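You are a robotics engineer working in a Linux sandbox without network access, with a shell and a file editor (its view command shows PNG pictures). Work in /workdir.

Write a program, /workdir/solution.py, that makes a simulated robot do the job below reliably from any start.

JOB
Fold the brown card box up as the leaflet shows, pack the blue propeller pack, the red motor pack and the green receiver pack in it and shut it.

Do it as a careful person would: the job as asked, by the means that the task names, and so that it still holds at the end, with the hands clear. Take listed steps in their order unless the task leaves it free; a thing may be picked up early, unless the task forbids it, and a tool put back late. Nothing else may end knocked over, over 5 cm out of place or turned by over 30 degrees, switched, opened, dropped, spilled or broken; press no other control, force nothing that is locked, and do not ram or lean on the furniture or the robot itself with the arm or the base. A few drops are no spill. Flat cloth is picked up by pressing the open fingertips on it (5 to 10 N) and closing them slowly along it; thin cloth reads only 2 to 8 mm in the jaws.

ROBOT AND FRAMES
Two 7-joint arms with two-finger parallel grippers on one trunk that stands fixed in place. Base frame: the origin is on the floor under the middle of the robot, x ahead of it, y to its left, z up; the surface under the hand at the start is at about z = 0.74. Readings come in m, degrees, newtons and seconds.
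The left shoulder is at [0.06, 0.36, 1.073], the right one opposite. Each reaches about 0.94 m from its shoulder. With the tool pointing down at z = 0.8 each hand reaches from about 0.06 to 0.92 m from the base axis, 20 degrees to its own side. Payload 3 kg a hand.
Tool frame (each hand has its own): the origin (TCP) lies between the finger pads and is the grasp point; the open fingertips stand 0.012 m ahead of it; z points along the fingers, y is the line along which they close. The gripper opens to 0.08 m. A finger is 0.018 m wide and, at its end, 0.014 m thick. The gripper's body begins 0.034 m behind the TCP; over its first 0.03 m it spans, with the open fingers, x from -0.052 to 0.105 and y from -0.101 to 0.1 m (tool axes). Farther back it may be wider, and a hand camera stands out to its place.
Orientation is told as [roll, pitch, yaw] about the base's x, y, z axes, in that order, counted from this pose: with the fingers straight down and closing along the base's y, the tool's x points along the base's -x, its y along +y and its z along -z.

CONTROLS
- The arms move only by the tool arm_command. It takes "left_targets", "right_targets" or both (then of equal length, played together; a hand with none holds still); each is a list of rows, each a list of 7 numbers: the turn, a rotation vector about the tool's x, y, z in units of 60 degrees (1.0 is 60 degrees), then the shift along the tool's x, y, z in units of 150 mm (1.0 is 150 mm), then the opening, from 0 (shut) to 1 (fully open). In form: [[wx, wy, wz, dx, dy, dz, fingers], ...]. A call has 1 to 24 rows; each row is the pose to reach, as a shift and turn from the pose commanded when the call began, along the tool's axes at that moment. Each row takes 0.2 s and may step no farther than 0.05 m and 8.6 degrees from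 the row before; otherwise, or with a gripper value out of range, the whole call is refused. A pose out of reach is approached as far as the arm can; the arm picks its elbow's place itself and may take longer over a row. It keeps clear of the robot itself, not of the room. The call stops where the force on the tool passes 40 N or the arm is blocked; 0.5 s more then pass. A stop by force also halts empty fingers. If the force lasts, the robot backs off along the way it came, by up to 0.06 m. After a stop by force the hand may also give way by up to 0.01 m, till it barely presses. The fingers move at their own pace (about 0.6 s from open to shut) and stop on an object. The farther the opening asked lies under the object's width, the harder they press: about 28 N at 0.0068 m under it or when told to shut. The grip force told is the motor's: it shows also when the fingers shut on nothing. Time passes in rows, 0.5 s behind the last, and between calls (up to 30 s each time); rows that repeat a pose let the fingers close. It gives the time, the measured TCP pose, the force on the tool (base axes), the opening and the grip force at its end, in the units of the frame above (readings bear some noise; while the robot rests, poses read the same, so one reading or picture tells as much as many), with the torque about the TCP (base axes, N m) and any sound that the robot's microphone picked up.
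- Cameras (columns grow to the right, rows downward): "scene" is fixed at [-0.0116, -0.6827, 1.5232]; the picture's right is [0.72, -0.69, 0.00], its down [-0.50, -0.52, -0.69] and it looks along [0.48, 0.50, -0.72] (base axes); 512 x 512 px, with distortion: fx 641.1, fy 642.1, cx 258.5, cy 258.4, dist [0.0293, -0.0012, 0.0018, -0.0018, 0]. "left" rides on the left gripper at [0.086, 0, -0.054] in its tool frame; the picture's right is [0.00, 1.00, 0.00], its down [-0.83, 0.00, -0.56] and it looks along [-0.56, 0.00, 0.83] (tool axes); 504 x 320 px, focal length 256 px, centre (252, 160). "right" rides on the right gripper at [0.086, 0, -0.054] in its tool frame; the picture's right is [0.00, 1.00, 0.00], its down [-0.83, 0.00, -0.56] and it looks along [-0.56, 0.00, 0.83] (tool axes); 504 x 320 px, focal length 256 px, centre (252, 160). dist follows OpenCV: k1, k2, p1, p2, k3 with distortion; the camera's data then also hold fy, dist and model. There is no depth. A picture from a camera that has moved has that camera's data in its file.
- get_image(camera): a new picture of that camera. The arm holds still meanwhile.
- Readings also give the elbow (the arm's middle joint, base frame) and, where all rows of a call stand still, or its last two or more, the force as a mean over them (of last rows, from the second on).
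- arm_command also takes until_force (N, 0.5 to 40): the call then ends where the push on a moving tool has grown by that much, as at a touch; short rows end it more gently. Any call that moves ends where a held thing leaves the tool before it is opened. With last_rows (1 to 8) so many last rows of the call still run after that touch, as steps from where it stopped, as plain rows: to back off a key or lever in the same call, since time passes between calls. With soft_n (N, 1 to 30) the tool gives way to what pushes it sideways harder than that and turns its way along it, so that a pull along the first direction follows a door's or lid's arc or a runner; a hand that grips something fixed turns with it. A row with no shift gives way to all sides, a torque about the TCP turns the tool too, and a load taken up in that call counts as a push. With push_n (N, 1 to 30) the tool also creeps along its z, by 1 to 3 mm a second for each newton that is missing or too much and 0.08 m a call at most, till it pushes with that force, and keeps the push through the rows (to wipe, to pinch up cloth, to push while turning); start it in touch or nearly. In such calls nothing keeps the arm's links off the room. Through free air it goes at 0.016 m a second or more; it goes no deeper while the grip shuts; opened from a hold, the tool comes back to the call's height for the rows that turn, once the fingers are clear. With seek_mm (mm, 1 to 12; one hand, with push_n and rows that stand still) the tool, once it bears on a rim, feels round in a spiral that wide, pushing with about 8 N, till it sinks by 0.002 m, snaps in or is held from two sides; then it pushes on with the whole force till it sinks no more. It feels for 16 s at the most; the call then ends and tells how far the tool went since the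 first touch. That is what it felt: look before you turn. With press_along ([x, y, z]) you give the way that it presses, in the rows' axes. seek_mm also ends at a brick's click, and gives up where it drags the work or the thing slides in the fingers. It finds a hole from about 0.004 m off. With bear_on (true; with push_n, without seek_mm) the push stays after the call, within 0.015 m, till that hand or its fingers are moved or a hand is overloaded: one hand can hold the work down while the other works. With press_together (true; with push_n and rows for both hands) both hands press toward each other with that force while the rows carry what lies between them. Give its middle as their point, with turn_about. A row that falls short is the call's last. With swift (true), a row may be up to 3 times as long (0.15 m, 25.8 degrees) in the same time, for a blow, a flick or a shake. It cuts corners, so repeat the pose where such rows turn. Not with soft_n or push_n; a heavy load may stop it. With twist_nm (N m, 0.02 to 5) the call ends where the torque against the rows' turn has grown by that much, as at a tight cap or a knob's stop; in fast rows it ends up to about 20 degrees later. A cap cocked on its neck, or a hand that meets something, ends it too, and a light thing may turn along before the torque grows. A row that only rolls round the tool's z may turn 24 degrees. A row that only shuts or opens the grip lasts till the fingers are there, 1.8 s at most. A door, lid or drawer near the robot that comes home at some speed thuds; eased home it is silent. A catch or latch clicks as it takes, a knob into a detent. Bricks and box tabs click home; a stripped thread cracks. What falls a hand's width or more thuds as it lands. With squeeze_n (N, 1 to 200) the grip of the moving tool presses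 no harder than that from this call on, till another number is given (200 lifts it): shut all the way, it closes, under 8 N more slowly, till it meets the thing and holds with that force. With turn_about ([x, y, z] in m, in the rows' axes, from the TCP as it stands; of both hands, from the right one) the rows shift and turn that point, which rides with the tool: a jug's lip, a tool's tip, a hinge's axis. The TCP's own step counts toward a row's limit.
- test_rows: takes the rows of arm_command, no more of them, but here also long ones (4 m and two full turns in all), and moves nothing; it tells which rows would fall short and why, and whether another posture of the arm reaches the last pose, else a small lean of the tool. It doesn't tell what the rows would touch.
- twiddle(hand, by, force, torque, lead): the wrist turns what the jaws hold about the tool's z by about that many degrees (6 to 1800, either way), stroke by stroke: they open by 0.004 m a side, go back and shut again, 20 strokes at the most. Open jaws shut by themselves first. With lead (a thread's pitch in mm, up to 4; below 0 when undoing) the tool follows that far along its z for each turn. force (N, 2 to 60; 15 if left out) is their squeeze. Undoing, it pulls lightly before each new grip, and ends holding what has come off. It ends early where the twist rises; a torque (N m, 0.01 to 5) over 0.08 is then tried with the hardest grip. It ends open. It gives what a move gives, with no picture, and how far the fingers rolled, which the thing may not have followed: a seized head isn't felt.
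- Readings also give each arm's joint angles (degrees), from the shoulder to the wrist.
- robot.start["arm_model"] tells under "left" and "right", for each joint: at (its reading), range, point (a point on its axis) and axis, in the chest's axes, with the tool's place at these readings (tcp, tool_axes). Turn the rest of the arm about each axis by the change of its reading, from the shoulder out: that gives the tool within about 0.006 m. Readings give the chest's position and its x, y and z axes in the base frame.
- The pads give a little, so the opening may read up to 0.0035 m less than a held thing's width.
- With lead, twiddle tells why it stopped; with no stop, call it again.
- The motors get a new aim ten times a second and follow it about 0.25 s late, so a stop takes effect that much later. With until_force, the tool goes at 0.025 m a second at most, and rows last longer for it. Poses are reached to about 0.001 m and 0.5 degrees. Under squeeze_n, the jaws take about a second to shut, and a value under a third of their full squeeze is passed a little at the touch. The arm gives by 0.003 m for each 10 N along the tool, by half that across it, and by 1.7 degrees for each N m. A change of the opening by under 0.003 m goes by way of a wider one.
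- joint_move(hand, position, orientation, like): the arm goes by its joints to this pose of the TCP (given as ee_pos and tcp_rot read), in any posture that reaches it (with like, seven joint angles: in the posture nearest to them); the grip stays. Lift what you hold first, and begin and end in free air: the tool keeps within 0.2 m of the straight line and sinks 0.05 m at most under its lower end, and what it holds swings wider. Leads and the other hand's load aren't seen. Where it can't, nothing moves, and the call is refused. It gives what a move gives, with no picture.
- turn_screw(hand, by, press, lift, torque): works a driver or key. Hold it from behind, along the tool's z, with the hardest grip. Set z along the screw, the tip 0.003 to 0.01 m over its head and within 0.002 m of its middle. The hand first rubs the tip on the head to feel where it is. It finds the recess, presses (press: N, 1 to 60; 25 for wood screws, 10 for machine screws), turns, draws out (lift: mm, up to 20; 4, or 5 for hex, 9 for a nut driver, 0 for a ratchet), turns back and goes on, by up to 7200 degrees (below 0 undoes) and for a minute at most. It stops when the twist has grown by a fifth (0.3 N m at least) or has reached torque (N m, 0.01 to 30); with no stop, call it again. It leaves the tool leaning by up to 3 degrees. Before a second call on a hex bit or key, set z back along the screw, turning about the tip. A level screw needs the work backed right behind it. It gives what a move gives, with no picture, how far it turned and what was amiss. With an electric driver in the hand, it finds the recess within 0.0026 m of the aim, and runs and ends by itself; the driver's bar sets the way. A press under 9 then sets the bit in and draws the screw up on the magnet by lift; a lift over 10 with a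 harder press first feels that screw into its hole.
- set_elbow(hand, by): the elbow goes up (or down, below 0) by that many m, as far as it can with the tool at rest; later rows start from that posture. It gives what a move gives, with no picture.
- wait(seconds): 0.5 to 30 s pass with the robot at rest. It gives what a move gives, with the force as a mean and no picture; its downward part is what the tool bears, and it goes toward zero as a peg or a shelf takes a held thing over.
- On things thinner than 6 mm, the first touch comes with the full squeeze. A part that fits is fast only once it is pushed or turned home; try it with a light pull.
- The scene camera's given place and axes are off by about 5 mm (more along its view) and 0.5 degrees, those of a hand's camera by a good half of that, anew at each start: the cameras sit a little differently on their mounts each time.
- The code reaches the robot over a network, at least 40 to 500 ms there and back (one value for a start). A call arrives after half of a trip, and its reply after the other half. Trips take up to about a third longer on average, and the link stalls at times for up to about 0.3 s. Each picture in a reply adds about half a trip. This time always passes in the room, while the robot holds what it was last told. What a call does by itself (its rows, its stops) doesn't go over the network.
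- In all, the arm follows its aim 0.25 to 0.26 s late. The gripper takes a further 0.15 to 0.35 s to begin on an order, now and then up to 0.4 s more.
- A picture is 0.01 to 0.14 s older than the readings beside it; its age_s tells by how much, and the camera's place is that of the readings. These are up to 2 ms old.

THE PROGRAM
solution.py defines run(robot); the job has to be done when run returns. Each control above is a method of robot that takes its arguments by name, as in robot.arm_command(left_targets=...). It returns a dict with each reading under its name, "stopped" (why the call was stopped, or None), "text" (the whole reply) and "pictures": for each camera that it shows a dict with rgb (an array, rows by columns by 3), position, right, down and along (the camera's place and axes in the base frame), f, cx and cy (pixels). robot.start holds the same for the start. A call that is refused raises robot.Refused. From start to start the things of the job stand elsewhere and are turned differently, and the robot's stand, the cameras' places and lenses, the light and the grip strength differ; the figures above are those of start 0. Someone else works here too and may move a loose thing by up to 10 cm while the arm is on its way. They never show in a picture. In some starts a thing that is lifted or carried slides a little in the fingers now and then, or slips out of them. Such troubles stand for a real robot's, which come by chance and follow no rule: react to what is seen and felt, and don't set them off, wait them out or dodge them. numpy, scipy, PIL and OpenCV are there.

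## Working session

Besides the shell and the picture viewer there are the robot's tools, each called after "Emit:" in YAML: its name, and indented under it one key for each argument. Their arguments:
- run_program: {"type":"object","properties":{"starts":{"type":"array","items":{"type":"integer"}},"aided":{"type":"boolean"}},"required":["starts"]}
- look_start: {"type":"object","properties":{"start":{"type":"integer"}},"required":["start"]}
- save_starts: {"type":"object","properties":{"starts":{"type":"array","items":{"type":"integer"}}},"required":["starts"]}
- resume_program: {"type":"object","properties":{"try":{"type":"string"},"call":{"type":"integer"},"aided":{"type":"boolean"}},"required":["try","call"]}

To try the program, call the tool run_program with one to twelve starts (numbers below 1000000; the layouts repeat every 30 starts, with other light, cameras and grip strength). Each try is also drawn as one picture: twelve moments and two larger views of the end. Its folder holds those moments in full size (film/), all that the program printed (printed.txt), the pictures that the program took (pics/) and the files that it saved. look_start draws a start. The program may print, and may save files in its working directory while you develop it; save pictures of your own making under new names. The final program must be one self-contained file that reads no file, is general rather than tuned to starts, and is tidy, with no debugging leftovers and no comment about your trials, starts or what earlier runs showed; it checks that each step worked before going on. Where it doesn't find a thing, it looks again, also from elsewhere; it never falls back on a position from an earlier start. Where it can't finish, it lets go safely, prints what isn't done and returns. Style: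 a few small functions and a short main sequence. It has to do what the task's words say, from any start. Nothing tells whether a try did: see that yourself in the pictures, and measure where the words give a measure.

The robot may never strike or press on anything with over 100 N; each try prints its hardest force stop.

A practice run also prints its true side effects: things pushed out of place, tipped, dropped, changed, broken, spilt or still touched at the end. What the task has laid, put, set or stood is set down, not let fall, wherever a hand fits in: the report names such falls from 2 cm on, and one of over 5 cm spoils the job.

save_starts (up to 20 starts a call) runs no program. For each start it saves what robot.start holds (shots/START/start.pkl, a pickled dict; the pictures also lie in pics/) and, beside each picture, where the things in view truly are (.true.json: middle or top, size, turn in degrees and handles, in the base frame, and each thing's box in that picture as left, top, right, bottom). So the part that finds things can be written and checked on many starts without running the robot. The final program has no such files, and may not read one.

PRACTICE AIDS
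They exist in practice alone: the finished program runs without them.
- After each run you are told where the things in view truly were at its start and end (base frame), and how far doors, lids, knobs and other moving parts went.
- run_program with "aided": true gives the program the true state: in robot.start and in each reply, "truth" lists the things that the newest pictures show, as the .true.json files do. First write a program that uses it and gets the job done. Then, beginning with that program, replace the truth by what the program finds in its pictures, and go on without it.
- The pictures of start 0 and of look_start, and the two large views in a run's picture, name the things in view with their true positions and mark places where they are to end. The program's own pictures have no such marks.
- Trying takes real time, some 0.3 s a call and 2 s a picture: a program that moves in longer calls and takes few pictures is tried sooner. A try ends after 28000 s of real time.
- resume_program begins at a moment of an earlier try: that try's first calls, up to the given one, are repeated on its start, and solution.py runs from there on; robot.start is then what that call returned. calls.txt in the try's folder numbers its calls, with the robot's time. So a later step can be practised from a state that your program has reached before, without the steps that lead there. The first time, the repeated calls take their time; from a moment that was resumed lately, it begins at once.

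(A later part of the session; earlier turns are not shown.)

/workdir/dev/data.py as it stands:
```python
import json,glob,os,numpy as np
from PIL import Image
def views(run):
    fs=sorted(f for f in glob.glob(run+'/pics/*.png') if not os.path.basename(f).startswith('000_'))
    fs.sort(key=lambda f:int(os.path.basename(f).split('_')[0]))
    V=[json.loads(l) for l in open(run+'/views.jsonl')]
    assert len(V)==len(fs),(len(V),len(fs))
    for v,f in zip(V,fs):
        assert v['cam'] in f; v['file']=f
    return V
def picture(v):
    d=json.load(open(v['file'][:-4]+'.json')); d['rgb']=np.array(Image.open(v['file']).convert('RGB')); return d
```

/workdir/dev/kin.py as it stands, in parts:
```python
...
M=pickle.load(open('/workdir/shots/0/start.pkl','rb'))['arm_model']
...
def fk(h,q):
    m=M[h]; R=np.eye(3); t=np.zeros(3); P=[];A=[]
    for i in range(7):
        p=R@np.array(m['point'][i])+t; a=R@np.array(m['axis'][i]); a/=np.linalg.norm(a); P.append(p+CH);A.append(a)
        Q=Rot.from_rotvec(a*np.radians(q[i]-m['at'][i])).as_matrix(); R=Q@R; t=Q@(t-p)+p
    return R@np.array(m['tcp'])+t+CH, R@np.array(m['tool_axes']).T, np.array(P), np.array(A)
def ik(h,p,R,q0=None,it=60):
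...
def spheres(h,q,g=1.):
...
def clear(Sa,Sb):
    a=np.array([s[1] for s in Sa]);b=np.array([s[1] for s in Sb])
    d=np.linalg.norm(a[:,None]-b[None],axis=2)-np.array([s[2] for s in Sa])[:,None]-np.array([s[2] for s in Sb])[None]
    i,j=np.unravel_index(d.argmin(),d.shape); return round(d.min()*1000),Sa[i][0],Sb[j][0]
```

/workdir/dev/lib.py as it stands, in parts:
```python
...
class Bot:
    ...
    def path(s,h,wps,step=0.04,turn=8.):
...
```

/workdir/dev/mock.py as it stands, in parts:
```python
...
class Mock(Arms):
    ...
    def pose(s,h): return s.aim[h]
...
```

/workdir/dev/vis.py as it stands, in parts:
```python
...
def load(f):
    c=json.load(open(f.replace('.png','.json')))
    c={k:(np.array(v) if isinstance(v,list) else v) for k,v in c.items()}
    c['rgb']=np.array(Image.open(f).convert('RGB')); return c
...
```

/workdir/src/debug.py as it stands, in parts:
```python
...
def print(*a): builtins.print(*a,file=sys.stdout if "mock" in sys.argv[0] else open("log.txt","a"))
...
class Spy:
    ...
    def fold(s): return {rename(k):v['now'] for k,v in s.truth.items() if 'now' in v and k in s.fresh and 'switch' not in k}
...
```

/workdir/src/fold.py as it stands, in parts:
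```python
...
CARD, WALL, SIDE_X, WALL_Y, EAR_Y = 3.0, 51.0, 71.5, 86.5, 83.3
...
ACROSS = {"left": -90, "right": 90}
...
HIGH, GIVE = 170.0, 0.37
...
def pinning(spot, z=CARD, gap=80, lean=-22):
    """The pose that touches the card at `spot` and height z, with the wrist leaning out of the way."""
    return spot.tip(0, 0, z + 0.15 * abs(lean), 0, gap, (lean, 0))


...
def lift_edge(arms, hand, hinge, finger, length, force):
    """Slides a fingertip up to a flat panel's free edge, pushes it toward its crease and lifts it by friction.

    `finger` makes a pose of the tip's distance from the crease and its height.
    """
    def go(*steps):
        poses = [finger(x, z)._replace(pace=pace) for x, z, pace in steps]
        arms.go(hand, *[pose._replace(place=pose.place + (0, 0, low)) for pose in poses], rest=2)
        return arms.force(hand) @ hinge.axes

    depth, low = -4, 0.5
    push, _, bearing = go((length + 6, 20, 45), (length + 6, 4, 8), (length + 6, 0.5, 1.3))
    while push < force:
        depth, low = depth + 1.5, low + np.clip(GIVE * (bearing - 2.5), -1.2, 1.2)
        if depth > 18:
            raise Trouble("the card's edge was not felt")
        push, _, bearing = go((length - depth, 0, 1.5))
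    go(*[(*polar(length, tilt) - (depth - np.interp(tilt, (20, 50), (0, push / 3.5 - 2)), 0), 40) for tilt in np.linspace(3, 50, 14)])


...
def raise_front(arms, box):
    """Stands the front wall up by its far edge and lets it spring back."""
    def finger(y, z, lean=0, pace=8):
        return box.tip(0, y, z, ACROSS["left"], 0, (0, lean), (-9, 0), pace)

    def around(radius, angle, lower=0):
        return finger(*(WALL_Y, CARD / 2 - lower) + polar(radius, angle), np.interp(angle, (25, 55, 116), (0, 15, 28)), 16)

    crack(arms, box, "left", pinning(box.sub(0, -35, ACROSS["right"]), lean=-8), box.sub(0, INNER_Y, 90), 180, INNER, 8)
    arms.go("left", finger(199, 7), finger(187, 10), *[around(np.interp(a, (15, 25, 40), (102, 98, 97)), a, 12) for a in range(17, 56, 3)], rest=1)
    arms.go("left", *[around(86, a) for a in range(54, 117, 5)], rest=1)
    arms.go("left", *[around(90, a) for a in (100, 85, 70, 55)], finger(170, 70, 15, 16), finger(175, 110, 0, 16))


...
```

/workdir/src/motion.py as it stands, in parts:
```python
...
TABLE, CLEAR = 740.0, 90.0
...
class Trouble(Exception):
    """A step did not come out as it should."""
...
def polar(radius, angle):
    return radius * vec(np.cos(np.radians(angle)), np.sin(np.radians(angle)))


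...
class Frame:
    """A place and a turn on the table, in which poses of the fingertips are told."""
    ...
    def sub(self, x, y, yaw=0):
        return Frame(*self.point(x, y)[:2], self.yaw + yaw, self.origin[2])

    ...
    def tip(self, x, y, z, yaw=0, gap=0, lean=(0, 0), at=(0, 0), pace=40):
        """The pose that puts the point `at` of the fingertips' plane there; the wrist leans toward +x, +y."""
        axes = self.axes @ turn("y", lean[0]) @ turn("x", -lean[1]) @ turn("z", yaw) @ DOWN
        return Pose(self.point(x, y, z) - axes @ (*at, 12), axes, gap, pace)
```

View /tmp/a.png

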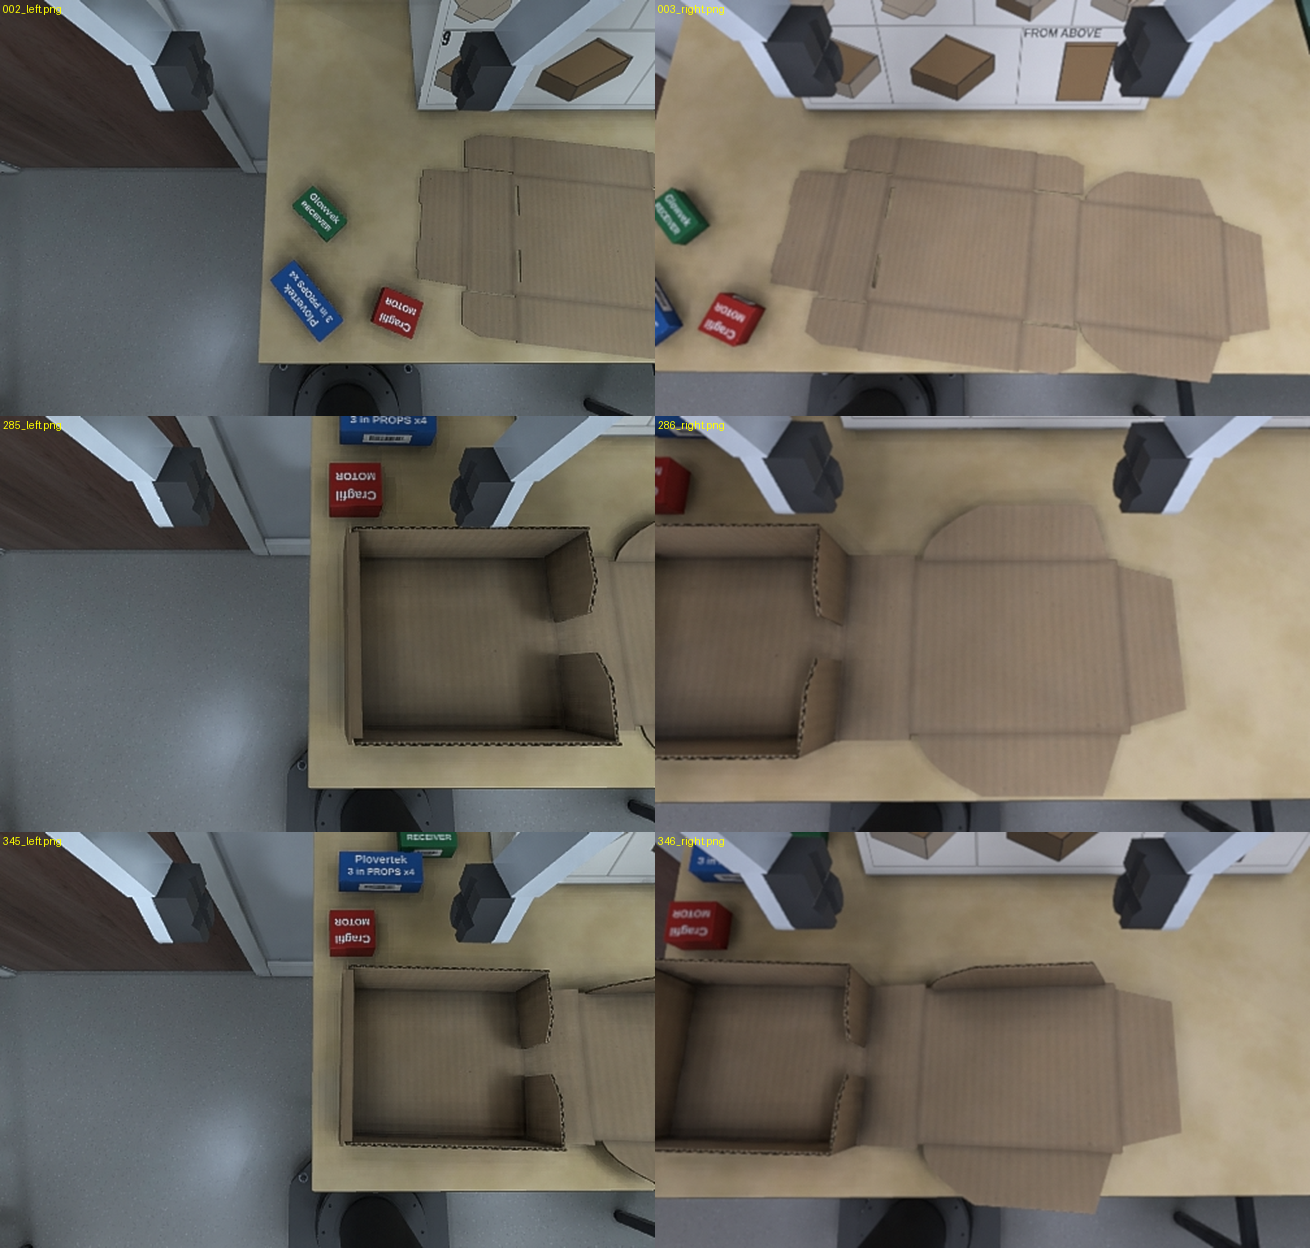

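```bash
cd /workdir; cat dev/mock.py; cat dev/kin.py | head -60
```

```text
"""kinematic dry run of the whole job: python3 dev/mock.py [layouts]"""
import sys,json,glob,pickle,os
sys.path[:0]=['/workdir/dev']
from kin import *
from multiprocessing import Pool
src=''.join(open('/workdir/src/'+f).read() for f in('motion.py','fold.py','main.py')); exec(compile(src,'sol','exec'))
NAMES=['far side','near side','far front ear','near front ear','far back ear','near back ear','front wall','wall top','inner wall','back wall','lid','far wing','near wing','flap']
def layout(s):
    T={}
    for f in glob.glob(f'/workdir/shots/{s}/pics/*.true.json'):
        t=json.load(open(f)); t=t.get('things',t) if isinstance(t,dict) else t
        for x in t: T[x['name'].replace('brown card box ','')]=x
    return T
class Any:
    def __matmul__(s,o): return np.array([26.,26,26])
    def __getitem__(s,o): return 28.
def holds_it(*a): return True
KIN='-k' in sys.argv
class Mock(Arms):
    clicks=property(lambda s:2,lambda s,v:None)
    def __init__(s,n):
        st=pickle.load(open(f'/workdir/shots/{n}/start.pkl','rb')); s.reading=st; s.truth=layout(n); s.robot=s
        s.aim={h:Arms.pose(s,h) for h in HANDS}; s.q={h:np.array(st[h+'_joint angles']) for h in HANDS}; s.log={}; s.rows=0; s.calls=0
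        s.S={h:spheres(h,s.q[h]) for h in HANDS}; s.notes=[]
        s.leaf=vec(*s.truth['box leaflet']['centre']); s.foot=1000*s.leaf[0]-96.5
    def pose(s,h): return s.aim[h]
    def force(s,h): return Any()
    def move(s,rest=0,**kw):
        fr=sys._getframe(1); names=[]
        while fr:
            if fr.f_code.co_filename=='sol' and fr.f_code.co_name not in('go','both','work','<lambda>','move'): names.append(fr.f_code.co_name)
            fr=fr.f_back
        tag='/'.join(names[::-1][:2])
        P=s.between({h:p for h,p in kw.items() if h in HANDS}); n=max(map(len,P.values())); s.rows+=n+rest; s.calls+=(n+rest+23)//24
        last={h:s.aim[h] for h in P}
        for i in range(n*KIN):
            cur={h:p[min(i,len(p)-1)] for h,p in P.items()}
            if i<n-1 and all(np.linalg.norm(cur[h].place-last[h].place)<35 and np.abs(cur[h].axes-last[h].axes).max()<0.2 for h in P): continue
            last=cur; m=s.log.setdefault(tag,{})
            def note(k,v,w=''):
                if v<m.get(k,(1e9,))[0]: m[k]=(round(v),w)
            for h,p in cur.items():
                s.q[h],e=ik(h,p.place/1000,p.axes,s.q[h],it=25); s.S[h]=spheres(h,s.q[h],p.gap/80)
                lo,hi=np.array(M[h]['range']).T; mg=np.minimum(s.q[h]-lo,hi-s.q[h]); mg[3]=min(mg[3],(s.q[h][3]-25)/2)
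                note('joint',mg.min() if e<0.002 else -1000*e,f'{h[0]}{mg.argmin()+1}{p.place.round()}')
                C=np.array([x[1] for x in s.S[h]]); r=np.array([x[2] for x in s.S[h]])
                d=np.maximum((s.foot/1000-C[:,0])*0.866+(C[:,2]-0.74)*0.5,np.maximum(np.abs(C[:,1]-s.leaf[1])-0.21,C[:,2]-1.005))-r
                note('leaf',1000*d.min(),h[0]+s.S[h][d.argmin()][0])
                d=np.maximum(np.maximum(s.leaf[0]-0.04-C[:,0],C[:,1]-s.leaf[1]-0.31),np.abs(C[:,2]-1.24)-0.05)-r; note('shelf',1000*d.min(),h[0]+s.S[h][d.argmin()][0])
                pz=min((p.place+p.axes@v)[2]-740 for v in((105,20,-38),(105,-20,-38),(30,101,-34),(-30,101,-34),(30,-101,-34),(-30,-101,-34))); note('table',pz,h[0])
            c=clear(s.S['left'],s.S['right']); note('arms',c[0],c[1]+'-'+c[2])
        s.aim.update({h:p[-1] for h,p in P.items()})
class Eyes:
    def __init__(s,a):
        s.a=a; T=a.truth; t=T['brown card box']; s.fold=dict.fromkeys(NAMES,0.); s.set(Frame(*1000*vec(*t['centre'][:2]),t['yaw']%360-180))
        s.leaflet=Frame(a.foot,1000*a.leaf[1],0); s.packs={p:Frame(*1000*vec(*T[p.name]['centre'][:2]),T[p.name]['yaw']) for p in PACKS}
    def set(s,b): s.box=b; b.fold=s.fold
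    def find_things(s): pass
    def calibrate(s): pass
    def see_box(s,expect,c=0): s.fold.update(expect)
    def see_pack(s,p): return True
def wrap(name,after):
    f=globals()[name]
    def g(*a): r=f(*a); after(*a); return r
    globals()[name]=g
E=None
wrap('square_blank',lambda a,b,g:(E.set(g),a.notes.append(f'square{g.origin[:2].round()}')))
wrap('slide',lambda a,b,g:(E.set(g),a.notes.append(f'slide{g.origin[:2].round()}')))
wrap('shove_blank',lambda a,b,w:(E.set(b.sub(0,w)),a.notes.append(f'shove{w:.0f}')))
wrap('set_down',lambda a,p,h,s,f,z:a.notes.append(f'{p.name[0]}{h.shift:.0f}/{h.turn} room{room(E,p,E.packs[p],h):.0f}'+('' if f else f'->{E.leaflet.local(s.origin)[:2].round()}{s.yaw} room{room(E,p,s,h):.0f}')))
def one(n):
    global E
    a=Mock(n); E=Eyes(a)
    try: survey(a,E); work(a,E,job())
    except Trouble as t: a.notes.append('TROUBLE '+str(t))
    return n,a.log,a.rows,a.calls,a.notes
if __name__=='__main__':
    N=[int(x) for x in sys.argv[1:] if x!='-k'] or range(30)
    with Pool(2) as p: out=p.map(one,N)
    for o in out: print(o[0],o[2],' '.join(o[4]))
    for tag in dict.fromkeys(t for o in out for t in o[1]):
        line=tag.ljust(30)
        for k,lim in(('arms',20),('joint',3),('leaf',10),('shelf',20),('table',4)):
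            v=sorted((o[1][tag][k][0],o[0],o[1][tag][k][1]) for o in out if tag in o[1]); bad=[x[1] for x in v if x[0]<lim]
            if bad: line+=f" {k} {v[0][0]}@{v[0][1]}:{v[0][2]} BAD{bad[:8]}{len(bad)}"
        if 'BAD' in line: print(line)
import numpy as np, pickle
from scipy.spatial.transform import Rotation as Rot
M=pickle.load(open('/workdir/shots/0/start.pkl','rb'))['arm_model']
CH=np.array([0,0,1.073])
def fk(h,q):
    m=M[h]; R=np.eye(3); t=np.zeros(3); P=[];A=[]
    for i in range(7):
        p=R@np.array(m['point'][i])+t; a=R@np.array(m['axis'][i]); a/=np.linalg.norm(a); P.append(p+CH);A.append(a)
        Q=Rot.from_rotvec(a*np.radians(q[i]-m['at'][i])).as_matrix(); R=Q@R; t=Q@(t-p)+p
    return R@np.array(m['tcp'])+t+CH, R@np.array(m['tool_axes']).T, np.array(P), np.array(A)
def ik(h,p,R,q0=None,it=60):
    m=M[h]; q=np.array(m['at'] if q0 is None else q0,float); lo,hi=np.array(m['range']).T
    for _ in range(it):
        x,Q,P,A=fk(h,q)
        e=np.r_[p-x,0.3*Rot.from_matrix(R@Q.T).as_rotvec()]
        J=np.vstack([np.cross(A,x-P).T,0.3*A.T]); Ji=J.T@np.linalg.inv(J@J.T+1e-4*np.eye(6))
        n=np.zeros(7); n[2]=-np.radians(q[2]-10)*0.2; n[4]=-np.radians(q[4])*0.1
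        d=Ji@e+(np.eye(7)-Ji@J)@n; d*=min(1,0.3/max(abs(d).max(),1e-9))
        q=np.clip(q+np.degrees(d),lo,hi)
        if np.linalg.norm(e)<2e-4 and abs(d).max()<2e-3: break
    return q,np.linalg.norm(e)
def spheres(h,q,g=1.):
    x,R,P,A=fk(h,q); S=[]
    def add(n,pts,r): S.extend((n,p,r) for p in pts)
    L=lambda a,b,n: np.linspace(a,b,n)
    T=lambda *v: x+R@np.array(v)/1000
    for z in(-46,-70,-90):
        for xx in(-18,18): add('hand',L(T(xx,-90,z),T(xx,90,z),9),0.013)
    add('cam',[T(86,0,-56)],0.02); add('cam',L(T(30,0,-90),T(80,0,-62),4),0.008)
    add('plug',[T(-38,0,-95),T(-38,0,-70)],0.017)
    for s in(-1,1):
        add('finger',L(T(0,s*(7+40*g),4),T(0,s*(16+40*g),-30),4),0.009)
    add('l7',L(T(0,0,-115),T(0,0,-255),6),0.046); add('l7',[T(0,-60,-128),T(0,60,-128)],0.028)
    W=P[5]; a=A[5]*(-1 if h=='left' else 1)
    add('l6',L(W,T(0,0,-207),3),0.05); add('l6',L(W,W+a*0.08,3),0.05)
    E=P[3]; u=(W-E)/np.linalg.norm(W-E); u=A[4]*np.sign(A[4]@u)
    add('l5',L(W+a*0.095,W+a*0.07-u*0.16,5),0.04); add('l5',L(W-u*0.17,W-u*0.36,5),0.06)
    add('elbow',L(E-A[3]*0.06,E+A[3]*0.06,3),0.06)
    return S
def clear(Sa,Sb):
    a=np.array([s[1] for s in Sa]);b=np.array([s[1] for s in Sb])
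    d=np.linalg.norm(a[:,None]-b[None],axis=2)-np.array([s[2] for s in Sa])[:,None]-np.array([s[2] for s in Sb])[None]
    i,j=np.unravel_index(d.argmin(),d.shape); return round(d.min()*1000),Sa[i][0],Sb[j][0]
```

```bash
cd /workdir; cat > /tmp/k.py <<'E'
import sys; sys.argv=['mock']; sys.path[:0]=['/workdir/dev']
exec(open('/workdir/dev/mock.py').read().split("if __name__")[0])
for bx,by in ((366,-90),(366,-20),(414,-150),(464,-180),(514,-160),(514,-20)):
    box=Frame(bx,by,0); o=f'{bx},{by}: '
    for pl in (-8,):
      R=pinning(box.sub(0,-35,90),lean=pl); qr,e=ik('right',R.place/1000,R.axes); Sr=spheres('right',qr,1)
      for a,lean in ((116,28),(104,26),(116,40),(110,40),(104,40),(110,48)):
        L=box.tip(0,*((WALL_Y,1.5)+polar(86,a)),-90,0,(0,lean),(-9,0)); ql,e=ik('left',L.place/1000,L.axes); c=clear(spheres('left',ql,0),Sr)
        lo,hi=np.array(M['left']['range']).T; mg=np.minimum(ql-lo,hi-ql)
        o+=f' | {a},{lean}: {c[0]} {c[1]}-{c[2]} j{mg.argmin()+1}:{mg.min():.0f}'
    print(o)
E
python3 /tmp/k.py; grep -h "^frame" runs/089_start{27,10,2,3,15,19,23}/log.txt | awk '{print $2,$3,$4}' | uniq | head -0; for s in 27 10 2 3 15 19 23; do grep -B12 -m1 "raise_front" runs/089_start$s/log.txt | grep "^frame" | cut -c1-40; done
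```

```text
366,-90:  | 116,28: 44 finger-plug j4:35 | 104,26: 51 l6-l5 j4:32 | 116,40: 45 finger-plug j4:35 | 110,40: 53 finger-plug j4:34 | 104,40: 61 finger-plug j4:33 | 110,48: 53 finger-plug j4:32
366,-20:  | 116,28: 43 l6-l7 j4:27 | 104,26: 56 l6-l7 j4:24 | 116,40: 45 finger-plug j4:27 | 110,40: 53 finger-plug j4:25 | 104,40: 61 finger-plug j4:24 | 110,48: 53 finger-plug j4:24
414,-150:  | 116,28: 44 finger-plug j6:33 | 104,26: 60 finger-plug j6:35 | 116,40: 45 finger-plug j4:48 | 110,40: 53 finger-plug j4:47 | 104,40: 61 finger-plug j4:45 | 110,48: 53 finger-plug j4:46
464,-180:  | 116,28: 40 l6-l5 j6:39 | 104,26: 49 l5-l5 j6:42 | 116,40: 45 finger-plug j6:29 | 110,40: 53 finger-plug j6:29 | 104,40: 60 l6-l5 j6:35 | 110,48: 53 finger-plug j4:56
514,-160:  | 116,28: 30 l5-l5 j6:45 | 104,26: 40 l5-l5 j6:47 | 116,40: 45 finger-plug j6:35 | 110,40: 53 finger-plug j6:35 | 104,40: 61 finger-plug j6:36 | 110,48: 53 finger-plug j6:53
514,-20:  | 116,28: 44 finger-plug j4:42 | 104,26: 60 l6-l5 j4:41 | 116,40: 45 finger-plug j4:45 | 110,40: 53 finger-plug j4:44 | 104,40: 61 finger-plug j4:43 | 110,48: 53 finger-plug j4:45
frame [354.1 -93.6 740. ] -1.3 {'g': arr
frame [418.4 -36.6 740. ] -1.0 {'g': arr
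frame [ 469.1 -165.7  740. ] -1.6 {'g': 
frame [ 517.9 -137.3  740. ] -0.8 {'g': 
frame [370.9 -80.3 740. ] -1.5 {'g': arr
```

```bash
cd /workdir; cat > /tmp/k.py <<'E'
import sys; sys.path[:0]=['/workdir/dev']
from kin import *
for s,n in ((27,168),(27,167),(10,158),(2,127),(3,139),(15,184),(19,122),(23,126)):
    for l in open(f'/workdir/runs/089_start{s}/joints.txt'):
        r=eval(l)
        if r[0]==n: print(s,n,r[1],r[2],clear(spheres('left',r[1],0),spheres('right',r[2],1)),fk('left',r[1])[0].round(3),fk('left',r[1])[2][3].round(2),fk('right',r[2])[2][3].round(2))
E
python3 /tmp/k.py; grep "^\[168\]\|^\[169\]" runs/089_start27/log.txt | cut -c100-700;  grep "^\[158\]" runs/089_start10/log.txt | cut -c100-600
```

```text
27 168 [12.5, 30.0, 35.6, 131.4, 11.1, 7.7, -60.9] [23.7, 22.0, 4.5, 150.6, 54.2, 6.2, -113.9] (12, 'plug', 'l5') [ 0.431 -0.086  0.836] [0.26 0.27 1.31] [ 0.24 -0.28  1.34]
27 167 [18.7, 24.4, 24.3, 136.3, 5.2, 12.6, -56.7] [23.7, 22.0, 4.5, 150.6, 54.2, 6.1, -113.9] (57, 'plug', 'l5') [ 0.434 -0.019  0.817] [0.24 0.26 1.33] [ 0.24 -0.28  1.34]
10 158 [-4.5, 26.4, 55.5, 149.4, 32.2, -4.7, -79.4] [25.0, 21.8, 20.0, 154.9, 55.2, -2.1, -100.3] (1, 'l6', 'l5') [ 0.355 -0.02   0.831] [0.25 0.31 1.34] [ 0.22 -0.25  1.34]
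2 127 [-16.1, 28.6, 55.3, 147.0, 28.5, 0.5, -87.2] [44.6, 26.5, -0.8, 141.7, 44.0, 8.6, -88.6] (-4, 'l6', 'l5') [0.419 0.028 0.828] [0.26 0.35 1.33] [ 0.21 -0.21  1.32]
3 139 [13.2, 35.3, 34.2, 124.2, 18.6, 8.2, -70.3] [23.3, 24.7, 1.9, 144.8, 40.4, 9.3, -103.3] (4, 'l6', 'l5') [ 0.47  -0.1    0.828] [0.28 0.26 1.29] [ 0.25 -0.28  1.33]
15 184 [-4.7, 29.7, 51.2, 147.7, 12.1, -4.9, -64.6] [32.0, 22.1, 12.7, 152.4, 60.0, 0.9, -104.8] (15, 'l6', 'l5') [ 0.369 -0.031  0.826] [0.27 0.31 1.32] [ 0.21 -0.24  1.34]
19 122 [1.3, 40.0, 39.1, 121.2, -0.3, 11.3, -60.2] [17.5, 28.9, 5.2, 136.3, 22.4, 12.7, -88.9] (35, 'hand', 'l5') [ 0.518 -0.071  0.827] [0.31 0.3  1.27] [ 0.27 -0.29  1.31]
23 126 [-8.3, 29.6, 53.4, 149.3, 14.9, -5.5, -68.9] [42.5, 22.4, 4.1, 150.1, 64.9, 4.1, -107.0] (10, 'l6', 'l5') [ 0.373 -0.016  0.826] [0.27 0.32 1.32] [ 0.2  -0.22  1.33]
=63 ls=63 rfe=89 iw=12 fw=79 wt=29 lfe=88 ['left hand out of reach, approached as far as the arm can: row 10 (row 10: the arm would meet the other arm; short by 0.003 m and 1.0 degrees)', 'stops so far: 1, the hardest at 40 N']
s=63 rfe=89 iw=12 fw=79 wt=29 lfe=88 ['stops so far: 1, the hardest at 40 N']
w=93 rs=63 iw=8 wt=27 rfe=105 ['stops so far: 3, the hardest at 40 N', 'stopped in row 14 (left hand): the arm was blocked (hand on something outside); the commanded pose is now the measured one']
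```

```bash
cd /workdir; python3 - <<'E'
s=open('src/fold.py').read()
s=s.replace('np.interp(angle, (25, 55, 116), (0, 15, 28))','np.interp(angle, (25, 55, 95), (0, 15, 36))')
s=s.replace('pinning(box.sub(0, -35, ACROSS["right"]), lean=-8)','pinning(box.sub(0, -15, ACROSS["right"]), lean=-20)')
s=s.replace('range(54, 117, 5)','range(54, 115, 5)')
old=s[s.index('    depth, low = -4, 0.5'):s.index('    go(*[(*polar(length, tilt)')]
new='''    depth, low = -7.5, 1
    push, _, bearing = go((length + 6, 20, 45), (length + 6, 4, 8), (length + 6, 1, 1.5))
    while push < force:
        height = (arms.pose(hand).place + 12 * arms.pose(hand).axes[:, 2])[2] - TABLE
        depth, low = depth + 1.5, low + np.clip(max(GIVE * (bearing - 2.5), 0.8 - height), -1.5, 1.5)
        if depth > 18:
            raise Trouble("the card's edge was not felt")
        push, _, bearing = go((length - depth, 0, 1.5))
'''
s=s.replace(old,new)
open('src/fold.py','w').write(s)
E
python3 dev/mock.py -k 3 10 15 19 27 | tail -22
```

```text
3 2196 r0/0 room60->[ 50. 280.]-90 room18 square[ 464. -171.] slide[ 464. -100.] g0/180 room70 r0/0 room18 b0/0 room102
10 2221 b0/0 room102->[-40. 340.]-90 room16 square[ 350. -208.] shove118 slide[350.  15.] g0/0 room19 r0/90 room19 b0/0 room77
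15 2388 g0/0 room26->[ 50. 280.]-90 room18 b0/0 room38->[ 10. 330.]-90 room16 r0/180 room151->[-60. 360.]-270 room20 square[ 364. -247.] shove157 slide[364.  15.] g0/0 room9 r0/180 room20 b0/0 room68
19 2102 square[ 514. -137.] slide[514. -70.] g0/180 room44 r0/-90 room51 b0/0 room118
27 2287 r0/180 room87->[ 50. 320.]-270 room23 b0/0 room143->[-30. 340.]-90 room18 square[ 414. -251.] shove101 slide[414. -91.] g0/90 room8 r0/180 room30 b0/0 room78
stand_back/travel              joint 2@10:r4[ 350. -451.  842.] BAD[10]1
place_blank/square_blank       leaf 7@3:lhand BAD[3]1
start_side/crack_across        arms 15@19:l7-l5 BAD[19]1
fold_ear/pin_end               joint 2@10:r4[ 355. -335.  853.] BAD[10]1
lock_front/travel              joint 2@10:r4[ 350. -280.  861.] BAD[10]1
lock_front                     arms 13@27:l6-l6 BAD[27, 10, 15, 3]4
start_wing/crack_across        arms 2@19:l7-l5 BAD[19, 3, 10, 15]4
fold_wing/crease               joint 2@10:r4[ 350. -319.  841.] BAD[10]1
lift_lid                       arms 9@10:l5-l7 BAD[10, 15]2
raise_back                     arms 11@27:l6-hand BAD[27, 3, 10, 15]4
shut/swing_lid                 joint 2@10:r4[ 358. -282.  939.] BAD[10]1
shut/tuck_flap                 arms 12@3:hand-plug BAD[3, 10, 15, 19, 27]5
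```

```bash
cd /workdir; python3 - <<'E'
s=open('src/fold.py').read()
s=s.replace("depth, low = -7.5, 1\n","depth, low = -7.5, 1.5\n").replace("(length + 6, 4, 8), (length + 6, 1, 1.5))","(length + 6, 3, 8), (length + 6, 0, 1.5))")
open('src/fold.py','w').write(s)
E
cat > /tmp/c.py <<'E'
import sys; sys.path.insert(0,'/workdir/dev')
from data import *
import cv2
rows=[]
for s,k in ((2,17),(3,24),(10,-2),(19,15),(23,-8),(27,9)):
    V=views(f'/workdir/runs/089_start{s}'); v=V[k]; im=picture(v)['rgb'][::-1,::-1]
    L=np.log(cv2.GaussianBlur(im.astype(np.float32),(0,0),0.8)+4)
    a=L[...,0]-L[...,1]; b=L[...,1]-L[...,2]
    g=lambda x,lo,hi: np.repeat((np.clip((x-lo)/(hi-lo),0,1)*255).astype(np.uint8)[...,None],3,2)
    rows.append(np.hstack([im,g(a,0,0.3),g(b,0.1,0.45)]))
Image.fromarray(np.vstack(rows[:3])).save('/tmp/a.png'); Image.fromarray(np.vstack(rows[3:])).save('/tmp/b.png')
E
python3 /tmp/c.py
```

```text
(no output)
```

View /tmp/a.png

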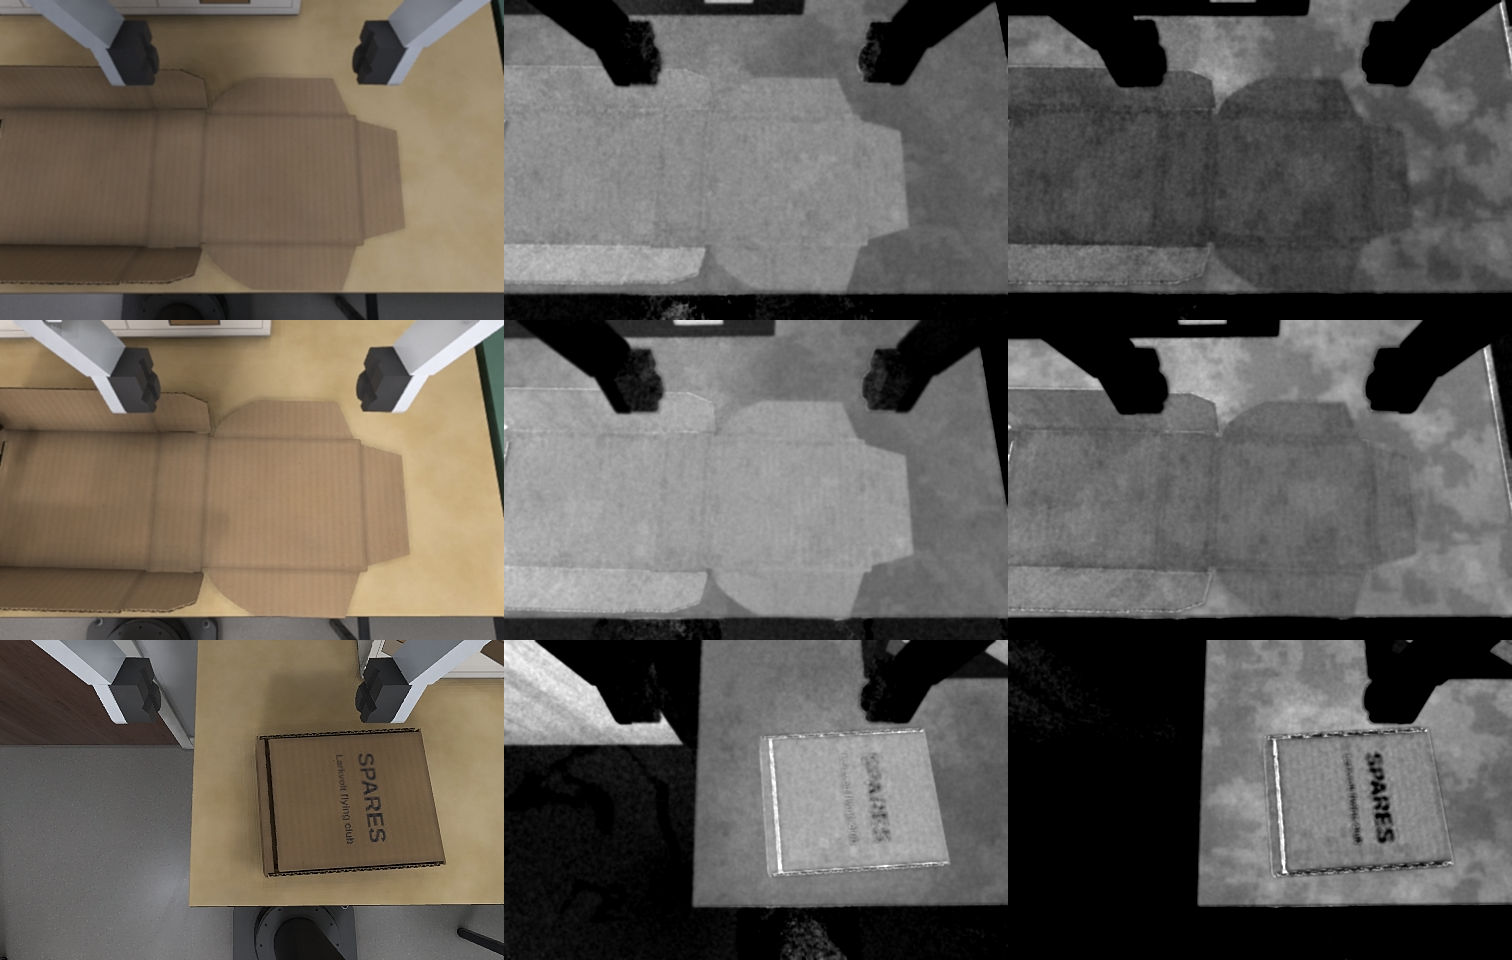

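View /tmp/b.png

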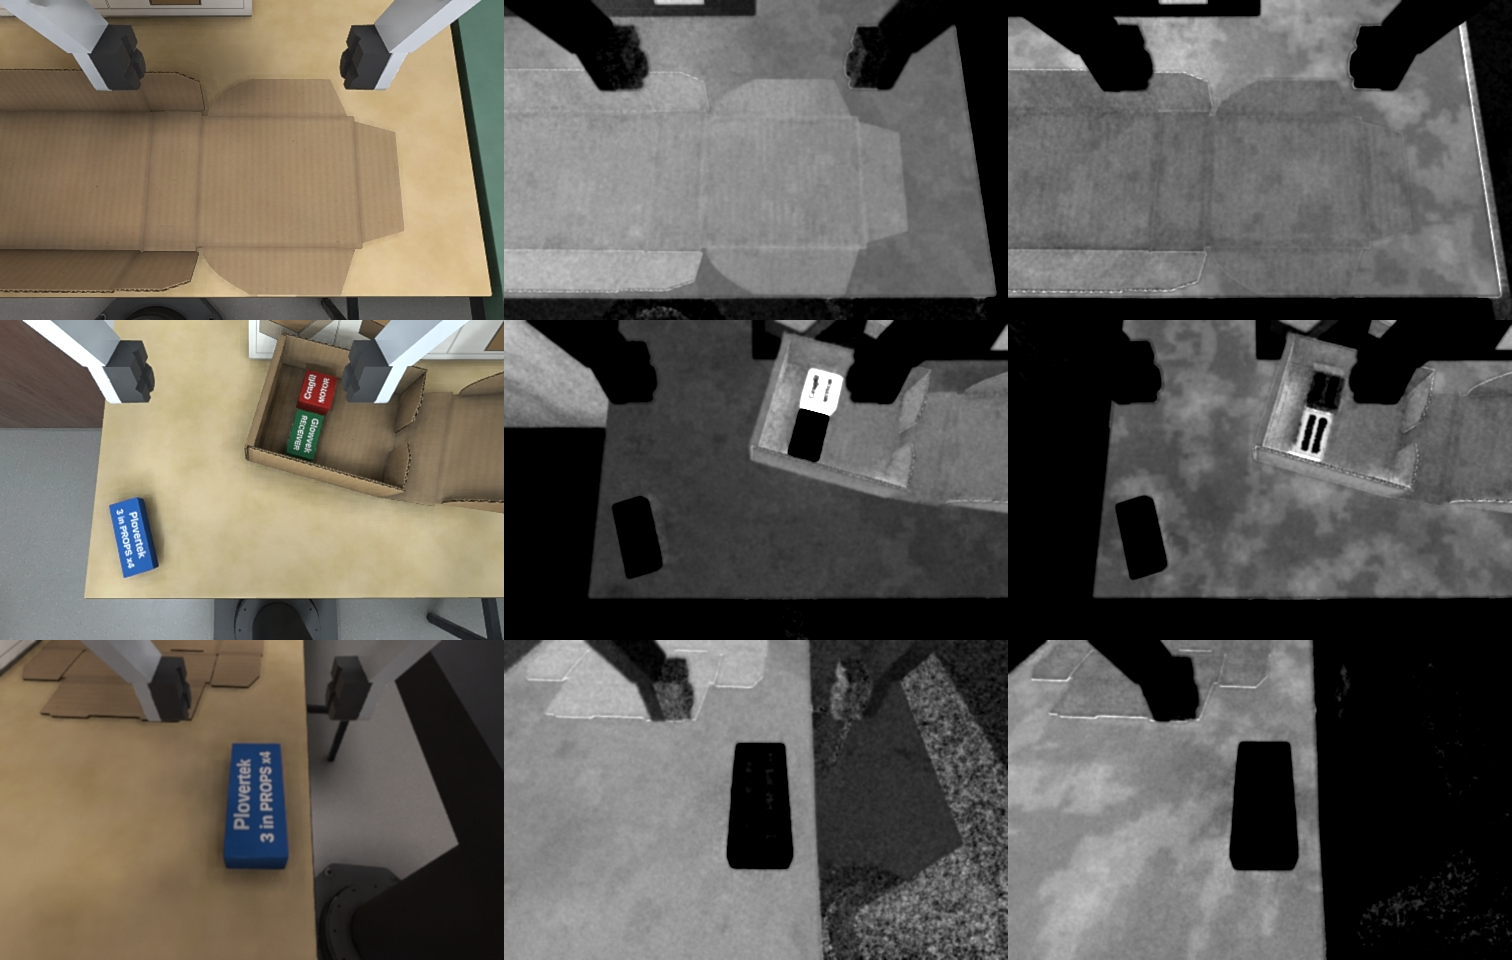

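```bash
cd /workdir; python3 - <<'E'
import sys,json,glob; sys.path.insert(0,'dev')
from data import *
V=views('runs/089_start2'); t=V[5]['truth']; t=t.get('things',t) if isinstance(t,dict) else t
for x in t: print({k:v for k,v in x.items() if k not in('box',)})
S=set()
for f in glob.glob('shots/*/pics/*.true.json'):
    t=json.load(open(f)); t=t.get('things',t) if isinstance(t,dict) else t
    for x in t:
        if x['name'] in('brown card box','box leaflet') or 'pack' in x['name']: S.add((x['name'],tuple(x.get('size',())),x['yaw'] if 'leaf' in x['name'] else 0))
print(S)
E
```

```text
{'name': 'brown card box', 'centre': [0.43, 0.003, 0.741], 'size': [0.143, 0.173, 0.003], 'yaw': 156.0, 'tilt': 0, 'foot_top_z': [0.74, 0.743]}
{'name': 'blue propeller pack', 'centre': [0.381, 0.242, 0.749], 'size': [0.084, 0.034, 0.018], 'yaw': 68.0, 'tilt': 0, 'foot_top_z': [0.74, 0.758]}
{'name': 'brown card box inside', 'top': [0.429, 0.001, 0.743], 'size': [0.116, 0.136], 'yaw': 156.0}
{'name': 'red motor pack', 'centre': [0.475, 0.25, 0.75], 'size': [0.044, 0.04, 0.02], 'yaw': -87.0, 'tilt': 0, 'foot_top_z': [0.74, 0.76]}
{'name': 'green receiver pack', 'centre': [0.629, 0.213, 0.748], 'size': [0.058, 0.034, 0.017], 'yaw': -129.0, 'tilt': 0, 'foot_top_z': [0.74, 0.757]}
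{'name': 'brown card box front wall', 'centre': [0.475, 0.105, 0.741], 'moves': 'turns', 'axis': [0.92, -0.4, 0.0], 'pivot': [0.465, 0.082, 0.741], 'now': -0.0, 'shut_open': [90.0, 0.0]}
{'name': 'brown card box left lid wing', 'centre': [0.42, -0.236, 0.741], 'handles': [[0.429, -0.253, 0.741]], 'moves': 'turns', 'axis': [-0.4, -0.92, 0.0], 'pivot': [0.403, -0.225, 0.741], 'now': 0.0, 'shut_open': [90.0, 0.0]}
{'name': 'brown card box wall top', 'centre': [0.486, 0.132, 0.741], 'moves': 'turns', 'axis': [0.92, -0.4, 0.0], 'pivot': [0.485, 0.129, 0.741], 'now': -0.0, 'shut_open': [90.0, 0.0]}
{'name': 'brown card box left back ear', 'centre': [0.474, -0.139, 0.741], 'handles': [[0.456, -0.155, 0.741]], 'moves': 'turns', 'axis': [-0.92, 0.4, 0.0], 'pivot': [0.486, -0.113, 0.741], 'now': 0.0, 'shut_open': [90.0, 0.0]}
{'name': 'brown card box right front ear', 'centre': [0.386, 0.145, 0.741], 'handles': [[0.399, 0.164, 0.741]], 'moves': 'turns', 'axis': [0.92, -0.4, 0.0], 'pivot': [0.374, 0.118, 0.741], 'now': -0.0, 'shut_open': [90.0, 0.0]}
{'name': 'brown card box inner wall', 'centre': [0.498, 0.158, 0.741], 'handles': [[0.505, 0.174, 0.741]], 'moves': 'turns', 'axis': [0.92, -0.4, 0.0], 'pivot': [0.488, 0.135, 0.741], 'now': -0.0, 'shut_open': [90.0, 0.0]}
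{'name': 'brown card box lid', 'centre': [0.342, -0.198, 0.741], 'moves': 'turns', 'axis': [-0.92, 0.4, 0.0], 'pivot': [0.374, -0.123, 0.741], 'now': -0.0, 'shut_open': [90.0, 0.0]}
{'name': 'brown card box back wall', 'centre': [0.385, -0.1, 0.741], 'moves': 'turns', 'axis': [-0.92, 0.4, 0.0], 'pivot': [0.395, -0.077, 0.741], 'now': -0.0, 'shut_open': [90.0, 0.0]}
{'name': 'brown card box right side', 'centre': [0.341, 0.042, 0.741], 'moves': 'turns', 'axis': [0.4, 0.92, 0.0], 'pivot': [0.364, 0.031, 0.741], 'now': -0.0, 'shut_open': [90.0, 0.0]}
{'name': 'brown card box left front ear', 'centre': [0.564, 0.067, 0.741], 'handles': [[0.564, 0.092, 0.741]], 'moves': 'turns', 'axis': [0.92, -0.4, 0.0], 'pivot': [0.553, 0.04, 0.741], 'now': -0.0, 'shut_open': [90.0, 0.0]}
{'name': 'brown card box left side', 'centre': [0.519, -0.036, 0.741], 'moves': 'turns', 'axis': [-0.4, -0.92, 0.0], 'pivot': [0.495, -0.026, 0.741], 'now': -0.0, 'shut_open': [90.0, 0.0]}
{('brown card box', (0.143, 0.173, 0.003), 0), ('blue propeller pack', (0.084, 0.034, 0.018), 0), ('box leaflet', (0.42, 0.193, 0.265), -90.0), ('red motor pack', (0.044, 0.04, 0.02), 0), ('green receiver pack', (0.058, 0.034, 0.017), 0)}
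```

```bash
cd /workdir; cat >> dev/data.py <<'E'
def things(v):
    t=v['truth']; t=t.get('things',t) if isinstance(t,dict) else t
    return {x['name'].replace('brown card box ','').replace('left','far').replace('right','near').replace('lid wing','wing').replace('lid flap','flap'):x for x in t or []}
def true_pose(T):
    M={'brown card box':(0,0),'far side':(71.5,0),'near side':(-71.5,0),'front wall':(0,86.5),'back wall':(0,-86.5)}
    if abs(T.get('back wall',{'now':9})['now'])<3:
        M['lid']=(0,-137.5)
        if abs(T.get('lid',{'now':9})['now'])<3: M.update({'far wing':(67.2,-219),'near wing':(-67.2,-219),'flap':(0,-300.4)})
    if abs(T.get('front wall',{'now':9})['now'])<3: M['wall top']=(0,137.5)
    k=[n for n in M if n in T]
    A=np.array([complex(*M[n]) for n in k]); B=1000*np.array([complex(*T[n].get('pivot',T[n]['centre'])[:2]) for n in k])
    a=np.angle(np.sum((B-B.mean())*np.conj(A-A.mean()))); c=B.mean()-A.mean()*np.exp(1j*a)
    return np.array([c.real,c.imag,np.degrees(a)])
def groups(run):
    """looks taken together"""
    V=views(run); G=[]
    for v in V:
        if G and v['n']==G[-1][-1]['n']+1 and v['cam']=='right' and len(G[-1])==1: G[-1].append(v)
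        else: G.append([v])
    return G
def truth_of(g):
    T={}
    for v in g: T.update(things(v))
    return T
E
cat > /tmp/o.py <<'E'
import sys; sys.path.insert(0,'/workdir/dev')
from data import *
import cv2
out=[]
for s,cam in ((19,0),(19,1)):
    G=groups(f'/workdir/runs/089_start{s}'); g=G[2]; x,y,a=true_pose(truth_of(g)); a=np.radians(a); P=picture(g[cam])
    ys=np.arange(210,-60,-0.25) if cam==0 else np.arange(-60,-355,-0.25); xs=np.arange(135,-135,-0.25)
    Y,X=np.meshgrid(ys,xs); W=np.stack([x+X*np.cos(a)-Y*np.sin(a),y+X*np.sin(a)+Y*np.cos(a),743+0*X],-1)-1000*np.array(P['position'])
    z=W@P['along']; u=P['f']*(W@P['right'])/z+P['cx']-.5; v=P['f']*(W@P['down'])/z+P['cy']-.5
    im=cv2.remap(P['rgb'],u.astype('f4'),v.astype('f4'),cv2.INTER_CUBIC); im=np.clip((im.astype(float)-60)*1.7,0,255).astype('u1')
    for yy in range(-350,211,10):
        j=int(round((ys[0]-yy)*4))
        if 0<=j<len(ys):
            im[:8+8*(yy%50==0),j]=(255,0,0)
            if yy%50==0: cv2.putText(im,str(yy),(j+2,28),0,0.45,(0,0,255),1)
    for xx in range(-130,131,10):
        i=int(round((xs[0]-xx)*4)); im[i,:8+8*(xx%50==0)]=(255,0,0)
        if xx%50==0: cv2.putText(im,str(xx),(18,i+4),0,0.45,(0,0,255),1)
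    Image.fromarray(im).save(f'/tmp/{"ab"[cam]}.png')
E
python3 /tmp/o.py
```

```text
(no output)
```

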